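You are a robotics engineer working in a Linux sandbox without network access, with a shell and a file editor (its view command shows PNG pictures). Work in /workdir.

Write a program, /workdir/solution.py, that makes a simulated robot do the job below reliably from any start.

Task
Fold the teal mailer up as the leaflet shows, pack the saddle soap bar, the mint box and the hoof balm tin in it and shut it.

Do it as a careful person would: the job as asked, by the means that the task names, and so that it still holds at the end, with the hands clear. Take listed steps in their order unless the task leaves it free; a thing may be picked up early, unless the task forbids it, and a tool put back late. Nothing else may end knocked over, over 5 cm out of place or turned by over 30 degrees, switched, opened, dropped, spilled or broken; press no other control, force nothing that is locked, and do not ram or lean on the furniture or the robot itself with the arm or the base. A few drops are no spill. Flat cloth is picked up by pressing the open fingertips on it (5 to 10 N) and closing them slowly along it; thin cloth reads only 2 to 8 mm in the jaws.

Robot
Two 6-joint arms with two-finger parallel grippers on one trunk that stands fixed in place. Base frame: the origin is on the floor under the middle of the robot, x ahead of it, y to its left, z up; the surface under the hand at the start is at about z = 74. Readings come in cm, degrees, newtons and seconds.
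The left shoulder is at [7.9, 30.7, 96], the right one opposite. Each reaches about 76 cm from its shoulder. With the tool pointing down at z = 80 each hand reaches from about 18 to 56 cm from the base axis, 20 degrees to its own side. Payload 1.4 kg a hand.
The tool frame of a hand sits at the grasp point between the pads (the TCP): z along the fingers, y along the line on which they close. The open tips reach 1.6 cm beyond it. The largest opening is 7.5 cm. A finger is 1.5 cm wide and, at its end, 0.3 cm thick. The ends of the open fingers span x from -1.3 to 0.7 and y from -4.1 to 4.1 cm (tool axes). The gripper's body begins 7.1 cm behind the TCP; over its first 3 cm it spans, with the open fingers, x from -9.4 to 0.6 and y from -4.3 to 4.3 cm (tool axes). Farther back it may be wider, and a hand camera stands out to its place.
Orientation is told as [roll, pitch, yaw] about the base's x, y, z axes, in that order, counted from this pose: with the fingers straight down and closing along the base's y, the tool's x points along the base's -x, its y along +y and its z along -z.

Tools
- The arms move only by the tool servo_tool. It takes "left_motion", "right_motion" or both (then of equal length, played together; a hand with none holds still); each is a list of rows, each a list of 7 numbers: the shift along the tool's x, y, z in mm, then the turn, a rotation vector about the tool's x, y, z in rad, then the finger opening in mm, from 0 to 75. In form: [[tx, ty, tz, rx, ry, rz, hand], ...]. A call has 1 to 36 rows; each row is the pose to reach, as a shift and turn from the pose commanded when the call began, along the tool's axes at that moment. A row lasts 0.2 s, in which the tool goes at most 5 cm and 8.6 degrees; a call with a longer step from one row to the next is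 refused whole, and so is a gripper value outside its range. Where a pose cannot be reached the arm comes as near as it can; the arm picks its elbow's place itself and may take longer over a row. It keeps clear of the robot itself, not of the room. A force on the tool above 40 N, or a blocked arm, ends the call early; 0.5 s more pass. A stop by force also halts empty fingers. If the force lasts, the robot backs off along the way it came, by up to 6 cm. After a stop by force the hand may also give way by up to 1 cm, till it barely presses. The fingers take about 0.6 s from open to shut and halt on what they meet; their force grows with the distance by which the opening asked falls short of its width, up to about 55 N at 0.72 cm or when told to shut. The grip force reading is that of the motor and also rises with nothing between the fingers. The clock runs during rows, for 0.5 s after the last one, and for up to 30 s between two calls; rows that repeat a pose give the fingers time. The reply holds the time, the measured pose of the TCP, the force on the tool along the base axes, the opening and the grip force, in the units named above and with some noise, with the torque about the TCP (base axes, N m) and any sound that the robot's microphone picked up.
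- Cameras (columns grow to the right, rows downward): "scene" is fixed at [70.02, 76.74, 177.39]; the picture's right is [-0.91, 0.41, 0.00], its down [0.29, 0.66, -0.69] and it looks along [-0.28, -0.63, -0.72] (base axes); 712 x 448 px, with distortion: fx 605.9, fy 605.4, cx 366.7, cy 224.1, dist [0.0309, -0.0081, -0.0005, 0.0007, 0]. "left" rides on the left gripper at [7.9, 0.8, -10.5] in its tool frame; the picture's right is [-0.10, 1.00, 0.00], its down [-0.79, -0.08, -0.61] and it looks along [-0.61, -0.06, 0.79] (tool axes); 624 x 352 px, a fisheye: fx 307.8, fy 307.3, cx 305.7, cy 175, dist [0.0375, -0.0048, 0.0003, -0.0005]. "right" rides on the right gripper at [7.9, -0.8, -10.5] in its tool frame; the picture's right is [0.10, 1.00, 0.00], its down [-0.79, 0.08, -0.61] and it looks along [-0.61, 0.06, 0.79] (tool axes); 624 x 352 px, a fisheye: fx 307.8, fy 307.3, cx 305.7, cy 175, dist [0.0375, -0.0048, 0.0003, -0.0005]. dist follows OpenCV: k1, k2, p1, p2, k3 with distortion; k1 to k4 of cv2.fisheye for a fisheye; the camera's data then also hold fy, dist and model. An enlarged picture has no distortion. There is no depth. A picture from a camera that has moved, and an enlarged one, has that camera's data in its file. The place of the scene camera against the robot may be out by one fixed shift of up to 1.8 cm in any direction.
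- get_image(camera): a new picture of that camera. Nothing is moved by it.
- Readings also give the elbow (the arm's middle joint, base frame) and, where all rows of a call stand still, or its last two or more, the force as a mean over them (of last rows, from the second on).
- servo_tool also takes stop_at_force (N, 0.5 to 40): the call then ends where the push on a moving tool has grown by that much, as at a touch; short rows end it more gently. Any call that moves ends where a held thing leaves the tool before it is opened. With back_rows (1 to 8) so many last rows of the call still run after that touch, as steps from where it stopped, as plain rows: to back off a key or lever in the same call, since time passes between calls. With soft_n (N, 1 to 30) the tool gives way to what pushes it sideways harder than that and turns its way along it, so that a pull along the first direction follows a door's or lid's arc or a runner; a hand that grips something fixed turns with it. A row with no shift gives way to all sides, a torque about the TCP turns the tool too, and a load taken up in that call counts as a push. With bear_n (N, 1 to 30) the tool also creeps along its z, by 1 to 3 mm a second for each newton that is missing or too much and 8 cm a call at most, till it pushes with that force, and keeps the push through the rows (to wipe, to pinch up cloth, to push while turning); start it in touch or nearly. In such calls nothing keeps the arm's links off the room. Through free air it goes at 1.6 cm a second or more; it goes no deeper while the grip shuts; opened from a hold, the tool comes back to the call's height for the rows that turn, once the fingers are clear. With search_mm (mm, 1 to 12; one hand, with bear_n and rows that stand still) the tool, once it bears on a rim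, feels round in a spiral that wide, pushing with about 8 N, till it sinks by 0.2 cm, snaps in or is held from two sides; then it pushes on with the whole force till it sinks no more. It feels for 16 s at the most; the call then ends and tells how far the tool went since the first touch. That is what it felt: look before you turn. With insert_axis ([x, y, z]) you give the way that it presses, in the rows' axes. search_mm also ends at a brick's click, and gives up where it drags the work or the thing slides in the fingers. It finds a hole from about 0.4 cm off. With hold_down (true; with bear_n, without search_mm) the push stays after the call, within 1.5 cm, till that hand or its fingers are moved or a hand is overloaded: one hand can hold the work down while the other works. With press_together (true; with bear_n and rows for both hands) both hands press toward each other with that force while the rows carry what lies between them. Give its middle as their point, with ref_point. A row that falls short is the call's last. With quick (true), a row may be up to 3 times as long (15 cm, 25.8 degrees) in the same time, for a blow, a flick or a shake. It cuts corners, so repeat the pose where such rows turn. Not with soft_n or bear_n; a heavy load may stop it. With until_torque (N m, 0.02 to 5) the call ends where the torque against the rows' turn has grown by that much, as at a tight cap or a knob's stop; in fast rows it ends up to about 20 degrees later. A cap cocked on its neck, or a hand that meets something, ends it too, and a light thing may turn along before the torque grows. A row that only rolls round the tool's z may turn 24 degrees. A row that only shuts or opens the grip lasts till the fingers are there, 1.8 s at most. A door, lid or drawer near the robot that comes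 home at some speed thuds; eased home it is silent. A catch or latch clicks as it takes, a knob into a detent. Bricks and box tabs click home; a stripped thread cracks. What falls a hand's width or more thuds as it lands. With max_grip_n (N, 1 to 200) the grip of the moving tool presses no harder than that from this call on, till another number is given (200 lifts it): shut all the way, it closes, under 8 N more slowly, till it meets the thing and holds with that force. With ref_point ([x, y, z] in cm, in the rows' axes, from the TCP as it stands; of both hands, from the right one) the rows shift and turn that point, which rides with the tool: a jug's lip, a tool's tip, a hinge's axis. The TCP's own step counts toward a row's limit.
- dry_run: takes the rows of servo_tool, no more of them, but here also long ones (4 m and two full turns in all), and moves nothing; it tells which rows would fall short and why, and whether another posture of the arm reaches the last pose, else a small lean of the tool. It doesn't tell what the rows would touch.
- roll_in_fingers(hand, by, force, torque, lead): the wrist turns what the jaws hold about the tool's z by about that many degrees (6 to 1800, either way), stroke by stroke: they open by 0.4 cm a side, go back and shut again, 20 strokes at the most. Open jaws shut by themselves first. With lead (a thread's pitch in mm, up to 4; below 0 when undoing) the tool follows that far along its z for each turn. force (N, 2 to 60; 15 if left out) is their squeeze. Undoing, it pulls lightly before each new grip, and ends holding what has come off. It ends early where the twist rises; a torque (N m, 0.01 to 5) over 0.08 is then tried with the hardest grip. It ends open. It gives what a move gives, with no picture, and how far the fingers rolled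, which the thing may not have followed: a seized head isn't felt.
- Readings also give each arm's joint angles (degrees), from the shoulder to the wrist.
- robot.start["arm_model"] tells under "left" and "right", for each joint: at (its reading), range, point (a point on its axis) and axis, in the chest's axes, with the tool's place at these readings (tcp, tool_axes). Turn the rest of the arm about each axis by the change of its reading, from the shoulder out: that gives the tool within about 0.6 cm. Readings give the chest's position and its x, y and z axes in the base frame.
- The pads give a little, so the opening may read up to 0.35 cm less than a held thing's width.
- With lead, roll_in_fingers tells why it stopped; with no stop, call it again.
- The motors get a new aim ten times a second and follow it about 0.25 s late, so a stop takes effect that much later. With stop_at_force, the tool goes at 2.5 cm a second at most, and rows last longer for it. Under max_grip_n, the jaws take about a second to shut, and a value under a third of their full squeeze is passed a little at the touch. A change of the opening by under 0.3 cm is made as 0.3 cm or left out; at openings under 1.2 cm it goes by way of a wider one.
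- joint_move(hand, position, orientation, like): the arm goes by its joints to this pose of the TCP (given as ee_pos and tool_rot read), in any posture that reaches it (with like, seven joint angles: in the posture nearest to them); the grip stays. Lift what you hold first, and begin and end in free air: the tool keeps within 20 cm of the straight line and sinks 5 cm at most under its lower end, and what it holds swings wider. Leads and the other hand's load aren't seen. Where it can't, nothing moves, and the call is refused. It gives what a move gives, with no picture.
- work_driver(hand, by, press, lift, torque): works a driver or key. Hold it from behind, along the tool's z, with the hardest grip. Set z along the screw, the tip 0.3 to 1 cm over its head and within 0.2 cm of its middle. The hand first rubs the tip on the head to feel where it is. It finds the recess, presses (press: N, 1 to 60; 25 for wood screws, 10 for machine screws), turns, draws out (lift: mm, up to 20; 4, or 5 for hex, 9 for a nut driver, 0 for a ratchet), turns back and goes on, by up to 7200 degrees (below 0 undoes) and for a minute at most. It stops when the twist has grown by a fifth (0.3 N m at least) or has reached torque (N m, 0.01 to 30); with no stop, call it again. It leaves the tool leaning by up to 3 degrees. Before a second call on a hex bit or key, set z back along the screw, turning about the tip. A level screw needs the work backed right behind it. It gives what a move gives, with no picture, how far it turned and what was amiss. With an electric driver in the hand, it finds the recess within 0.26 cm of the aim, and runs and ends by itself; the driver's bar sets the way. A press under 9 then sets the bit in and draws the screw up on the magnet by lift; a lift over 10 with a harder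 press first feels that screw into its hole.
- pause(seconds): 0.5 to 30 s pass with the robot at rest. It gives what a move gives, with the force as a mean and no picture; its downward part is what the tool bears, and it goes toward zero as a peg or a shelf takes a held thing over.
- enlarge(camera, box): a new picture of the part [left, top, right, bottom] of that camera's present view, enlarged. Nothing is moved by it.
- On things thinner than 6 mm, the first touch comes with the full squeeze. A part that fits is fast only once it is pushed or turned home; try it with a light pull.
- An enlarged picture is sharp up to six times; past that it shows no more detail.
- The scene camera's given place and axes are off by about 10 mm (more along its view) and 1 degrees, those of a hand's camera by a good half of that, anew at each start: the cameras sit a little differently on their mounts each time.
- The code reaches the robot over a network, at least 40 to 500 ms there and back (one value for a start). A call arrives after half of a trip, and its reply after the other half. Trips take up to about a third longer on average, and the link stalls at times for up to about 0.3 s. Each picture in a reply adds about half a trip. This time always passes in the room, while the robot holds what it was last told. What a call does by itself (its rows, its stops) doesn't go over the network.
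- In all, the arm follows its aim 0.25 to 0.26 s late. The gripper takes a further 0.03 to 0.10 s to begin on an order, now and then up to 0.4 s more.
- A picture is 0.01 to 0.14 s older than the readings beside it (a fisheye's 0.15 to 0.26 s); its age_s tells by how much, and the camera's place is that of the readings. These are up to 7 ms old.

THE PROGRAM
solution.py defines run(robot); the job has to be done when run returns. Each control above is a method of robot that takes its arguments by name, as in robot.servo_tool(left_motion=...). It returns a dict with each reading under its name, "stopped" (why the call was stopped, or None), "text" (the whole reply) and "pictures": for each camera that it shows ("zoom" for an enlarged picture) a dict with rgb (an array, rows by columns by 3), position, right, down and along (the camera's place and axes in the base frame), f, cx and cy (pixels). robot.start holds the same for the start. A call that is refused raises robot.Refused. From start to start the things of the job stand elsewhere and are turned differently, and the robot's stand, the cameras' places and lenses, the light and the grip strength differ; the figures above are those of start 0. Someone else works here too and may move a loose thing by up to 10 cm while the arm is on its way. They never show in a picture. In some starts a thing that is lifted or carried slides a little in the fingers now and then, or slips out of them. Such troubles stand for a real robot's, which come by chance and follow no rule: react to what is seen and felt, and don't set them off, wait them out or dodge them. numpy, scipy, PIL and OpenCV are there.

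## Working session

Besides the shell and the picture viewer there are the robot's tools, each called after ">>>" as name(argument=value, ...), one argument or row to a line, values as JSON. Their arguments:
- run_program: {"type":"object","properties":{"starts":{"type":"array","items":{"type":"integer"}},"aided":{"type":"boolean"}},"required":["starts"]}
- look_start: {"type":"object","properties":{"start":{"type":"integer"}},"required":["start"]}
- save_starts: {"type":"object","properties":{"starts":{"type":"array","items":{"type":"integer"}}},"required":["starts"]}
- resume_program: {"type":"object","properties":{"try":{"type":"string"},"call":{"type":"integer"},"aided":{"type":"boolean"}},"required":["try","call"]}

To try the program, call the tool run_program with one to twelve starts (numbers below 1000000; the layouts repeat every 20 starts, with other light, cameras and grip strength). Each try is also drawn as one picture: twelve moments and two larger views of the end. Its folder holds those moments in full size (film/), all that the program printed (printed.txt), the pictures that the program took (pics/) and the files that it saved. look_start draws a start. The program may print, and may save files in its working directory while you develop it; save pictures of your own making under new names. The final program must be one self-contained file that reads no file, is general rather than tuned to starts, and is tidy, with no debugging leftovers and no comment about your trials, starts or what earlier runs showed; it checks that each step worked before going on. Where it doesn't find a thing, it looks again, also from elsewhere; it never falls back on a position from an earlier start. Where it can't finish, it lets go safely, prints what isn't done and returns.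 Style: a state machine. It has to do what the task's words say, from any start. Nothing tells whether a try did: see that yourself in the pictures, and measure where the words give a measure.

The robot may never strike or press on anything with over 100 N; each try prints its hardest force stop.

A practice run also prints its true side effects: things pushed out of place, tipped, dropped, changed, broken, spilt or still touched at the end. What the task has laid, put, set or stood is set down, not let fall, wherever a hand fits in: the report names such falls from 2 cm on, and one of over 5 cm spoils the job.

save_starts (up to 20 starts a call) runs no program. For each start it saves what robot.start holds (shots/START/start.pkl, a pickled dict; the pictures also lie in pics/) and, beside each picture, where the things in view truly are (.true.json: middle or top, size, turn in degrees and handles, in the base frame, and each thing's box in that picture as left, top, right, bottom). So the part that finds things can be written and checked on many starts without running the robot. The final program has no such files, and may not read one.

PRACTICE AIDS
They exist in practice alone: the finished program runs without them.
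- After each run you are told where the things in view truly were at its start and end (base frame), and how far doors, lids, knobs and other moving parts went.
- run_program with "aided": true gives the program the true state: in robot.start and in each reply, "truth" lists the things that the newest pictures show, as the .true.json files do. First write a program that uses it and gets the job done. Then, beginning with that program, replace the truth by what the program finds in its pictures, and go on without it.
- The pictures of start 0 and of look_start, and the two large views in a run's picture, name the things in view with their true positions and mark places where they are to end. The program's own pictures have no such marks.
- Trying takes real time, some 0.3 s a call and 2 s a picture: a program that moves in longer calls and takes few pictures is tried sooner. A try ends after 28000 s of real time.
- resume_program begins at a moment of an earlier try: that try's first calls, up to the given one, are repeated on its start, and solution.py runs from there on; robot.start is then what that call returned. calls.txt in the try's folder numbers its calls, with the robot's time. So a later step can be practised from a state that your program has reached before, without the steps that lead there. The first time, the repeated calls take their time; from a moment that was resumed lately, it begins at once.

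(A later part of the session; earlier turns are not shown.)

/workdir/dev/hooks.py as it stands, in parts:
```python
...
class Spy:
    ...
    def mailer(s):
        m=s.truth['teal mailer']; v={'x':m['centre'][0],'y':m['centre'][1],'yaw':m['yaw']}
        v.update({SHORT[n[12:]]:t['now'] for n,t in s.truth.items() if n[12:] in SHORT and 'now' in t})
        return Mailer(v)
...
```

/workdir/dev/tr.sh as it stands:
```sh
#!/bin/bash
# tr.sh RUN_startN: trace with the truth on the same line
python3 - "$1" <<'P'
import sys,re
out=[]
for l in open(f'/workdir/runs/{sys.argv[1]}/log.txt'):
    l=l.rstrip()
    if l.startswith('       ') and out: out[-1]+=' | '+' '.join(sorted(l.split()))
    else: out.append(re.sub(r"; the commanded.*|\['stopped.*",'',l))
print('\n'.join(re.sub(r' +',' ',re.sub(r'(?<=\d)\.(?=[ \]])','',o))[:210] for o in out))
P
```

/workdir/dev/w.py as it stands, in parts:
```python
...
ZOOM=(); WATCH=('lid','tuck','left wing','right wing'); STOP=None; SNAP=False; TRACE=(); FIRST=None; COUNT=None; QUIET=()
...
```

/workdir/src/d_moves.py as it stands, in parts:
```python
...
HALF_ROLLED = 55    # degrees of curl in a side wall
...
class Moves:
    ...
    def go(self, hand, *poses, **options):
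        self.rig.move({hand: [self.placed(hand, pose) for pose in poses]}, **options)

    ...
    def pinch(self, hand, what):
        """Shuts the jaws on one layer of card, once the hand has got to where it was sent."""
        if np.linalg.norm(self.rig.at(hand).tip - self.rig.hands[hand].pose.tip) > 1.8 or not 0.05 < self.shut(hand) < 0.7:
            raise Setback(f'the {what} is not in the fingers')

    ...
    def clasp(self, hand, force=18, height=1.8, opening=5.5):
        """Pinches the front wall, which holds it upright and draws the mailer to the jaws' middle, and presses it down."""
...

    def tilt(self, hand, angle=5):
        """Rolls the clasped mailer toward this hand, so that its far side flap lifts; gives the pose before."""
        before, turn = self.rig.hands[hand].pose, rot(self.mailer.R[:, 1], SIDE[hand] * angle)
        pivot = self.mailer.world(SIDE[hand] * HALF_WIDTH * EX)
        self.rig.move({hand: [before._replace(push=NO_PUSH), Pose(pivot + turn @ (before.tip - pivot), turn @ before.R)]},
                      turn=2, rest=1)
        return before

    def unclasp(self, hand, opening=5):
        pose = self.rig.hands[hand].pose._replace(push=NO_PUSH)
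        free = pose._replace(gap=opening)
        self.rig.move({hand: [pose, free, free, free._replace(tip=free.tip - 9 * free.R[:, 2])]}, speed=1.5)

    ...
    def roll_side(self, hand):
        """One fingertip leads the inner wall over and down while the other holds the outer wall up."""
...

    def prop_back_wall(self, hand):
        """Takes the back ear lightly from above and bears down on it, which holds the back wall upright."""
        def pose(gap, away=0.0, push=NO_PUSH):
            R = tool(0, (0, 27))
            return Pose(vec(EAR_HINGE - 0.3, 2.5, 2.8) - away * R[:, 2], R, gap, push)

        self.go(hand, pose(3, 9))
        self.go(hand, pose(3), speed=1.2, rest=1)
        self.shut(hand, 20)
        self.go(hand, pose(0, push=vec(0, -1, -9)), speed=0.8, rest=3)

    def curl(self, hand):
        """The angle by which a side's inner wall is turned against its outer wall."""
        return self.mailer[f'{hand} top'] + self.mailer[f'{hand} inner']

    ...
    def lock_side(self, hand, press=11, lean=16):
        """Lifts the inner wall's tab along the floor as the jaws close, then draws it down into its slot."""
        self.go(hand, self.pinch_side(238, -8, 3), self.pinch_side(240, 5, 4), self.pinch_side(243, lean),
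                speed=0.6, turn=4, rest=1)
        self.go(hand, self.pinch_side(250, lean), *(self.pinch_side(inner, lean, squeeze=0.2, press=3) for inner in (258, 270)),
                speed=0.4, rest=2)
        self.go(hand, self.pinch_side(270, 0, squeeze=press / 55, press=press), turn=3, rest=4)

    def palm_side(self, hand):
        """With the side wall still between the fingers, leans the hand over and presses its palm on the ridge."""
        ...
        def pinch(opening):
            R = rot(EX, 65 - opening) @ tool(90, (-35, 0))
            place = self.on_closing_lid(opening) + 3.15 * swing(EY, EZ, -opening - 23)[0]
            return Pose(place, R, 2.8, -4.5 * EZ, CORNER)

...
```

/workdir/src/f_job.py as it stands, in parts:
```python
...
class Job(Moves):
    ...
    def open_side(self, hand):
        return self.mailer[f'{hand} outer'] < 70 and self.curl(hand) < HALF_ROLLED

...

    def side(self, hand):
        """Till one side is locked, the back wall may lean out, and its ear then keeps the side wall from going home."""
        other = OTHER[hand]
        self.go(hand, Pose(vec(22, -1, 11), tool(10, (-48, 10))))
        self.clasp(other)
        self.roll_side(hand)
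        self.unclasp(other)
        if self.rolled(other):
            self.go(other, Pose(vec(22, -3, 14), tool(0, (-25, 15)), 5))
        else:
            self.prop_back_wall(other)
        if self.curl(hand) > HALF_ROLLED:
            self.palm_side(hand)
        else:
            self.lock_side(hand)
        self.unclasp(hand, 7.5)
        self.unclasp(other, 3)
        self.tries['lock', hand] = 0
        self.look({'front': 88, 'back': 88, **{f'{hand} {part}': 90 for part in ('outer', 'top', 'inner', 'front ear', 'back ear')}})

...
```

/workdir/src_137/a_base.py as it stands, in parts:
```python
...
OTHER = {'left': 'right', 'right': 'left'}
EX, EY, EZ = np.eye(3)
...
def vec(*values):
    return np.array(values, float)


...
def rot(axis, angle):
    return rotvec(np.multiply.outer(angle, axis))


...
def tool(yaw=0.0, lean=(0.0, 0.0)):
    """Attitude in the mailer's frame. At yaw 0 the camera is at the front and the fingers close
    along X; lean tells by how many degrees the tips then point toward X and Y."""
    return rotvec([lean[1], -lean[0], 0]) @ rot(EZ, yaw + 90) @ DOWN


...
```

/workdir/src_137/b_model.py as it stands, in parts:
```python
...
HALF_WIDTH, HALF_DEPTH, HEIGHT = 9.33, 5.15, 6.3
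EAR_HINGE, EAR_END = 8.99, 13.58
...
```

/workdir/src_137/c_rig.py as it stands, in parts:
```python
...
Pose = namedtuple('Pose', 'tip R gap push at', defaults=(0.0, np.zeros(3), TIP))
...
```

View /tmp/m.png

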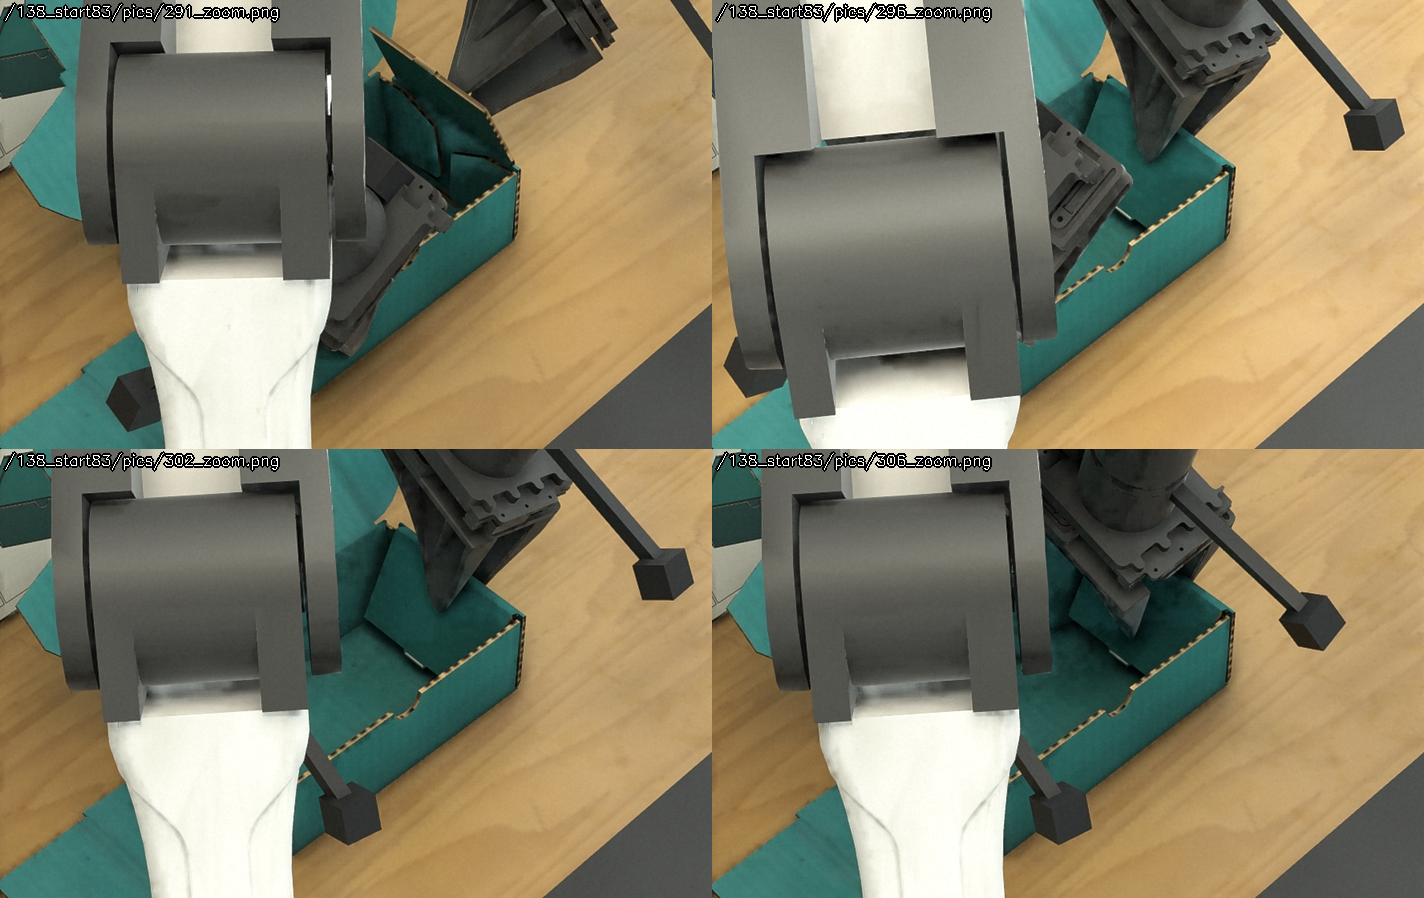

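```bash
cd /workdir
python3 - <<'E'
p='src/d_moves.py'; s=open(p).read()
old=s[s.index("    def prop_back_wall"):s.index("    def curl(self, hand):")]
s=s.replace(old,'')
s=s.replace('''    def tilt(self, hand, angle=5):''','''    def clasp_ear(self, hand):
        """Pinches the back ear, turns the back wall upright by it and presses the mailer down."""
        def pose(wall, gap, away=0.0, press=0.0):
            turn = rot(EX, wall - 90)
            R = turn @ tool(0, (0, 27))
            return Pose(vec(EAR_HINGE, HALF_DEPTH, 0) + turn @ vec(0, -2.6, 2.6) - away * R[:, 2], R, gap, -press * EZ)

        wall = self.mailer['back']
        self.go(hand, pose(wall, 4, 9))
        self.go(hand, pose(wall, 4), pose(wall, 2), speed=1.2)
        self.pinch(hand, 'back ear')
        self.go(hand, pose(wall, 0, press=4), pose(92, 0, press=12), turn=3, rest=2)

    def tilt(self, hand, angle=5):''')
open(p,'w').write(s)
p='src/f_job.py'; s=open(p).read()
old=s[s.index("    def side(self, hand):"):s.index("        self.tries['lock', hand] = 0")]
new='''    def side(self, hand):
        """Till one side is locked, the back wall has to be held: if it leans out, its ear stands in the side wall's way."""
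        other = OTHER[hand]
        self.go(hand, Pose(vec(22, -1, 11), tool(10, (-48, 10))))
        if self.open_side(other):
            self.clasp_ear(other)
        else:
            self.clasp(other)
        self.roll_side(hand)
        if self.curl(hand) > HALF_ROLLED:
            self.palm_side(hand)
            self.unclasp(hand, 7.5)
            self.unclasp(other)
        else:
            self.unclasp(other)
            self.go(other, Pose(vec(22, -3, 14), tool(0, (-25, 15)), 5))
            self.lock_side(hand)
            self.unclasp(hand, 7.5)
'''
s=s.replace(old,new); open(p,'w').write(s)
E
cat > dev/o.py <<'E'
TRACE=('roll_side','clasp_ear','lock_side','palm_side','side'); QUIET=('clasp','pinch'); SNAP='z'; ZOOM=((0,1,5),13); WATCH=('back','front','right outer','right top','right inner','right back ear','left back ear','left outer','left top','left inner')
def FIRST(self):
    self.side(self.lead)
    raise SystemExit
E
python3 dev/build.py dev/w.py,dev/o.py runs/132_start83/ck_216.pkl runs/132_start83/ck_244.pkl runs/132_start80/ck_245.pkl runs/132_start80/ck_274.pkl
```

```text
(no output)
```

>>> resume_program(
  try="132_start83",
  call=216,
  aided=true,
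)

```text
start 83: the program ran to its end; ended at 673 s after 48 calls; force stops 0; side effects: none; picture: runs/139_start83/film.png
truly, at the start (base frame, cm): teal mailer middle [25.2, 0.0, 74.1], turned -106.0 degrees; saddle soap bar middle [54.7, 31.5, 74.9], turned -75.0 degrees; teal mailer inside top [25.6, -0.2, 74.3], turned -106.0 degrees; mint box middle [48.2, 19.9, 74.8], turned 176.0 degrees; hoof balm tin middle [27.1, -41.9, 74.9], turned -137.0 degrees; teal mailer right lid wing middle [38.0, -14.7, 74.1], turned to 0.0 degrees (shut 90.0, open 0.0); teal mailer right back ear middle [29.9, -13.1, 74.1], turned to 0.0 degrees (shut 90.0, open 0.0); teal mailer lid middle [41.0, -4.6, 74.1], turned to -0.0 degrees (shut 90.0, open 0.0); teal mailer back wall middle [33.2, -2.4, 74.1], turned to -0.0 degrees (shut 90.0, open 0.0); teal mailer right outer wall middle [21.7, -12.0, 74.1], turned to -0.0 degrees (shut 90.0, open 0.0); teal mailer right wall top middle [20.7, -15.4, 74.1], turned to -0.0 degrees (shut 90.0, open 0.0); teal mailer tuck flap middle [48.4, -6.8, 74.1], turned to -0.0 degrees (shut 90.0, open 0.0); teal mailer right inner wall middle [19.8, -18.7, 74.1], turned to -0.0 degrees (shut 90.0, open 0.0); teal mailer right front ear middle [14.2, -8.6, 74.1], turned to -0.0 degrees (shut 90.0, open 0.0); teal mailer left lid wing middle [43.9, 5.5, 74.1], turned to 0.0 degrees (shut 90.0, open 0.0); teal mailer left back ear middle [36.2, 8.5, 74.1], turned to 0.0 degrees (shut 90.0, open 0.0)
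truly, at the end (base frame, cm): teal mailer middle [35.9, -3.1, 74.1], turned -91.0 degrees; saddle soap bar middle [54.7, 31.5, 74.9], turned -75.0 degrees; teal mailer inside top [36.3, -3.2, 74.3], turned -91.0 degrees; mint box middle [51.0, 19.9, 74.8], turned 166.0 degrees; hoof balm tin middle [27.1, -41.9, 74.9], turned -137.0 degrees; teal mailer right wall top middle [35.8, -12.2, 80.5], turned to 80.3 degrees (shut 90.0, open 0.0); teal mailer left lid wing middle [44.8, 7.2, 84.0], turned to 1.1 degrees (shut 90.0, open 0.0); teal mailer right lid wing middle [44.4, -13.7, 84.2], turned to 7.4 degrees (shut 90.0, open 0.0); teal mailer left front ear middle [33.0, 5.6, 77.2], turned to 98.0 degrees (shut 90.0, open 0.0); teal mailer right outer wall middle [35.8, -12.5, 77.3], turned to 89.6 degrees (shut 90.0, open 0.0); teal mailer left back ear middle [39.0, 5.5, 77.2], turned to 98.0 degrees (shut 90.0, open 0.0); teal mailer right inner wall middle [35.8, -11.8, 77.5], turned to 99.0 degrees (shut 90.0, open 0.0); teal mailer right back ear middle [38.7, -12.2, 77.2], turned to 89.4 degrees (shut 90.0, open 0.0); teal mailer left outer wall middle [36.1, 9.4, 74.2], turned to 0.0 degrees (shut 90.0, open 0.0); teal mailer left wall top middle [36.1, 12.8, 74.2], turned to 0.2 degrees (shut 90.0, open 0.0); teal mailer left inner wall middle [36.1, 16.2, 74.2], turned to 0.1 degrees (shut 90.0, open 0.0)
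truly, parts that move: teal mailer right lid wing turns from 90 (shut) to 0 (open) degrees: 0 at the start, 0 to 8.1 on the way, 7.4 at the end; teal mailer right back ear turns from 90 (shut) to 0 (open) degrees: 0 at the start, 0 to 90.1 on the way, 89.4 at the end; teal mailer lid turns from 90 (shut) to 0 (open) degrees: -0 at the start, -43.4 to -0 on the way, -43.4 at the end; teal mailer back wall turns from 90 (shut) to 0 (open) degrees: -0 at the start, -0 to 91.9 on the way, 88.6 at the end; teal mailer right outer wall turns from 90 (shut) to 0 (open) degrees: -0 at the start, -0 to 90.4 on the way, 89.6 at the end; teal mailer right wall top turns from 90 (shut) to 0 (open) degrees: -0 at the start, -0 to 99.7 on the way, 80.3 at the end; teal mailer tuck flap turns from 90 (shut) to 0 (open) degrees: -0 at the start, -0 to -0 on the way, -0 at the end; teal mailer right inner wall turns from 90 (shut) to 0 (open) degrees: -0 at the start, -0 to 100.2 on the way, 99 at the end
```

```bash
cd /workdir; dev/tr.sh 139_start83
```

```text
 217 side r tip=[22.1 -1.1 10.7] e=[ 0.1 -0.1 -0.3] dR=[-0 -1 0] g=0.00 | M(37.6,-4.1,74.1,-91) lbe=98 lo=0 lt=0 rbe=78 ri=-0 ro=0 rt=0
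 219 clasp_ear l tip=[ 9 -1.1 10.9] e=[-0 0 0] dR=[ 0 -0 -1] g=4.00 | M(37.6,-4.1,74.1,-91) back=87 front=89 lbe=98 li=0 lo=0 lt=0 ri=-0 rt=0
 221 clasp_ear l tip=[8.8 2.7 2.7] e=[-0.2 0 0 ] dR=[ 0 -0 -1] g=2.00 | M(37.6,-4.1,74.1,-91) back=87 front=89 lbe=98 li=0 lo=0 lt=0 ri=-0 rt=0
 223 shut l tip=[8.7 2.8 2.8] e=[-0.3 0.2 0.1] dR=[ 0 -1 -1] g=0.20 | M(37.6,-4.4,74.2,-91) back=87 front=89 lbe=89 li=0 lo=0 lt=0 ri=-0 rt=0
 225 clasp_ear l tip=[8.7 2.4 2.3] e=[-0.3 -0.1 -0.2] dR=[ 0 -1 0] g=0.20 | M(37.7,-4.3,74.2,-91) back=92 front=89 lbe=90 li=0 lo=0 lt=0 ri=-0 rt=0
 227 raise_side r tip=[22.4 -0.4 7.6] e=[-0 -0.4 -0.4] dR=[-1 -1 1] g=7.48 | M(37.7,-4.3,74.2,-91) back=92 front=89 lbe=90 li=0 lo=0 lt=0 ri=-0 rt=0
 229 raise_side r tip=[22.4 0.1 3.9] e=[ 0 0.1 -0.1] dR=[-1 0 -0] g=7.48 | M(37.7,-4.3,74.2,-91) back=92 front=89 lbe=90 li=0 lo=0 lt=0 ri=-0 ro=0 rt=0
 231 tilt l tip=[9.1 2.6 2.6] e=[-0.1 0.2 0 ] dR=[ 1 0 -1] g=0.20 | M(37.6,-4.1,74.9,-91) back=91 front=89 lbe=89 li=0 lo=4 lt=0 ri=-0 ro=0 rt=0
 233 raise_side r tip=[17.3 -0.1 3.9] e=[-0 -0.1 -0 ] dR=[-0 0 -0] g=7.48 | M(37.6,-4.1,74.9,-91) back=91 lbe=89 lo=4 lt=0 rbe=78 ri=-0 ro=0 rt=0
 235 raise_side l tip=[8.6 2.4 2.3] e=[-0.3 -0 -0.2] dR=[-0 -1 0] g=0.20 | M(37.7,-4.3,74.2,-91) back=91 lbe=91 lo=1 lt=0 rbe=78 ri=2 ro=6 rt=3
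 237 raise_side r tip=[ 7.6 0.1 13.4] e=[-0.1 0.1 0.3] dR=[ 0 0 -0] g=7.50 | M(37.3,-4.0,74.2,-93) back=90 lbe=94 lo=1 lt=0 rbe=90 ri=5 ro=90 rt=6
 239 raise_side r tip=[ 6.8 -0.1 12.5] e=[ 0.1 -0.1 -0.4] dR=[-1 0 -0] g=7.50 | M(36.2,-3.1,74.2,-101) back=90 lbe=101 lo=1 lt=0 rbe=90 ri=7 ro=90 rt=9
 241 raise_side r tip=[22.3 0.6 10.2] e=[ 0.4 0.6 -0.4] dR=[ 1 -1 -1] g=7.48 | M(36.2,-3.1,74.2,-101) back=90 front=89 lbe=101 li=0 lo=1 lt=0 ri=1 rt=1
 243 roll_side r tip=[22 -0.1 5.7] e=[-0 -0.1 0 ] dR=[-0 1 -0] g=3.40 | M(36.2,-3.1,74.2,-101) back=90 front=89 lbe=101 li=0 lo=1 lt=0 ri=1 rt=1
 245 roll_side r tip=[ 9.3 -0.5 7.7] e=[-0.3 -0.5 -0.1] dR=[-1 0 0] g=3.40 | M(36.2,-3.1,74.2,-101) back=90 lbe=101 lo=1 lt=0 rbe=90 ri=4 ro=90 rt=6
 247 roll_side r tip=[ 7.9 -0.1 5.2] e=[-0.5 -0.1 0.7] dR=[-0 1 -0] g=2.26 | M(36.2,-3.1,74.1,-101) back=90 lbe=101 lo=1 lt=0 rbe=90 ri=28 ro=90 rt=100
 249 unclasp l tip=[ 8.7 -1.5 10.6] e=[-0.3 0.4 0.2] dR=[ 1 -1 0] g=5.00
 249 unclasp r(idle) tip=[ 7.9 -0.1 5.1] e=[-0.5 -0.1 0.7] dR=[-0 1 0] g=2.24 | M(36.2,-3.1,74.1,-101) back=90 lbe=98 rbe=90 ri=30 ro=90 rt=100
 251 side l tip=[22.5 -2.5 13.9] e=[ 0.5 0.5 -0.1] dR=[1 2 2] g=5.00
 251 side r(idle) tip=[ 7.9 -0.1 5.1] e=[-0.5 -0.1 0.7] dR=[-0 1 -0] g=2.26 | M(36.2,-3.1,74.1,-101) back=90 front=89 li=0 lt=0 rbe=90 ri=30 ro=90 rt=100
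 253 lock_side r tip=[7.8 0.7 3.4] e=[-0.6 0.7 0.5] dR=[ 2 1 -0] g=3.84 | M(36.2,-3.1,74.1,-99) back=90 front=89 li=0 lt=0 rbe=90 ri=54 ro=90 rt=99
 255 lock_side r tip=[8 1.6 3.4] e=[-1.6 1.6 1.3] dR=[ 4 3 -0] g=2.04 | M(36.3,-3.0,74.2,-94) back=89 front=89 li=0 lt=0 rbe=90 ri=100 ro=90 rt=72
 ! 257 None ['heard: click']
 257 lock_side r tip=[8.1 1.5 2.9] e=[-0.9 1.5 1.1] dR=[4 2 0] g=0.90 | M(35.9,-3.1,74.4,-91) back=88 front=89 li=0 lt=0 rbe=90 ri=100 ro=90 rt=80
 259 unclasp r tip=[ 8.8 -2.7 10.4] e=[-0.2 0.4 0.1] dR=[ 1 1 -1] g=7.50 | M(35.9,-3.1,74.1,-91) back=89 front=89 li=0 rbe=89 ri=99 ro=90 rt=80
 261 both l tip=[14 -3.9 17 ] e=[-0 0.1 0 ] dR=[ 0 0 -0] g=7.50
 261 both r tip=[13.9 -3.9 17.3] e=[-0.1 -0 0.3] dR=[1 0 0] g=7.50 | M(35.9,-3.1,74.1,-91) lbe=98 lo=0 lt=0 rbe=89 ri=99 ro=90 rt=80
 saw a0.68 M(35.0,-3.1,-91) front=88 back=89 lid=-44 lfe=100 lbe=101 rfe=90 rbe=90 rw=7 ro=90 rt=90 ri=90 | [0.08 0.03 0.61] rt+10 ri-9
```

```bash
cd /workdir; ls; wc -l src/*.py; cat dev/o.py
```

```text
dev
final_137.py
pics
runs
shots
solution.py
src
src_078
src_137
start0
view
   179 src/a_base.py
   504 src/b_model.py
   161 src/c_rig.py
   545 src/d_moves.py
   207 src/e_items.py
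   577 src/f_job.py
  2173 total
TRACE=('roll_side','clasp_ear','lock_side','palm_side','side'); QUIET=('clasp','pinch'); SNAP='z'; ZOOM=((0,1,5),13); WATCH=('back','front','right outer','right top','right inner','right back ear','left back ear','left outer','left top','left inner')
def FIRST(self):
    self.side(self.lead)
    raise SystemExit
```

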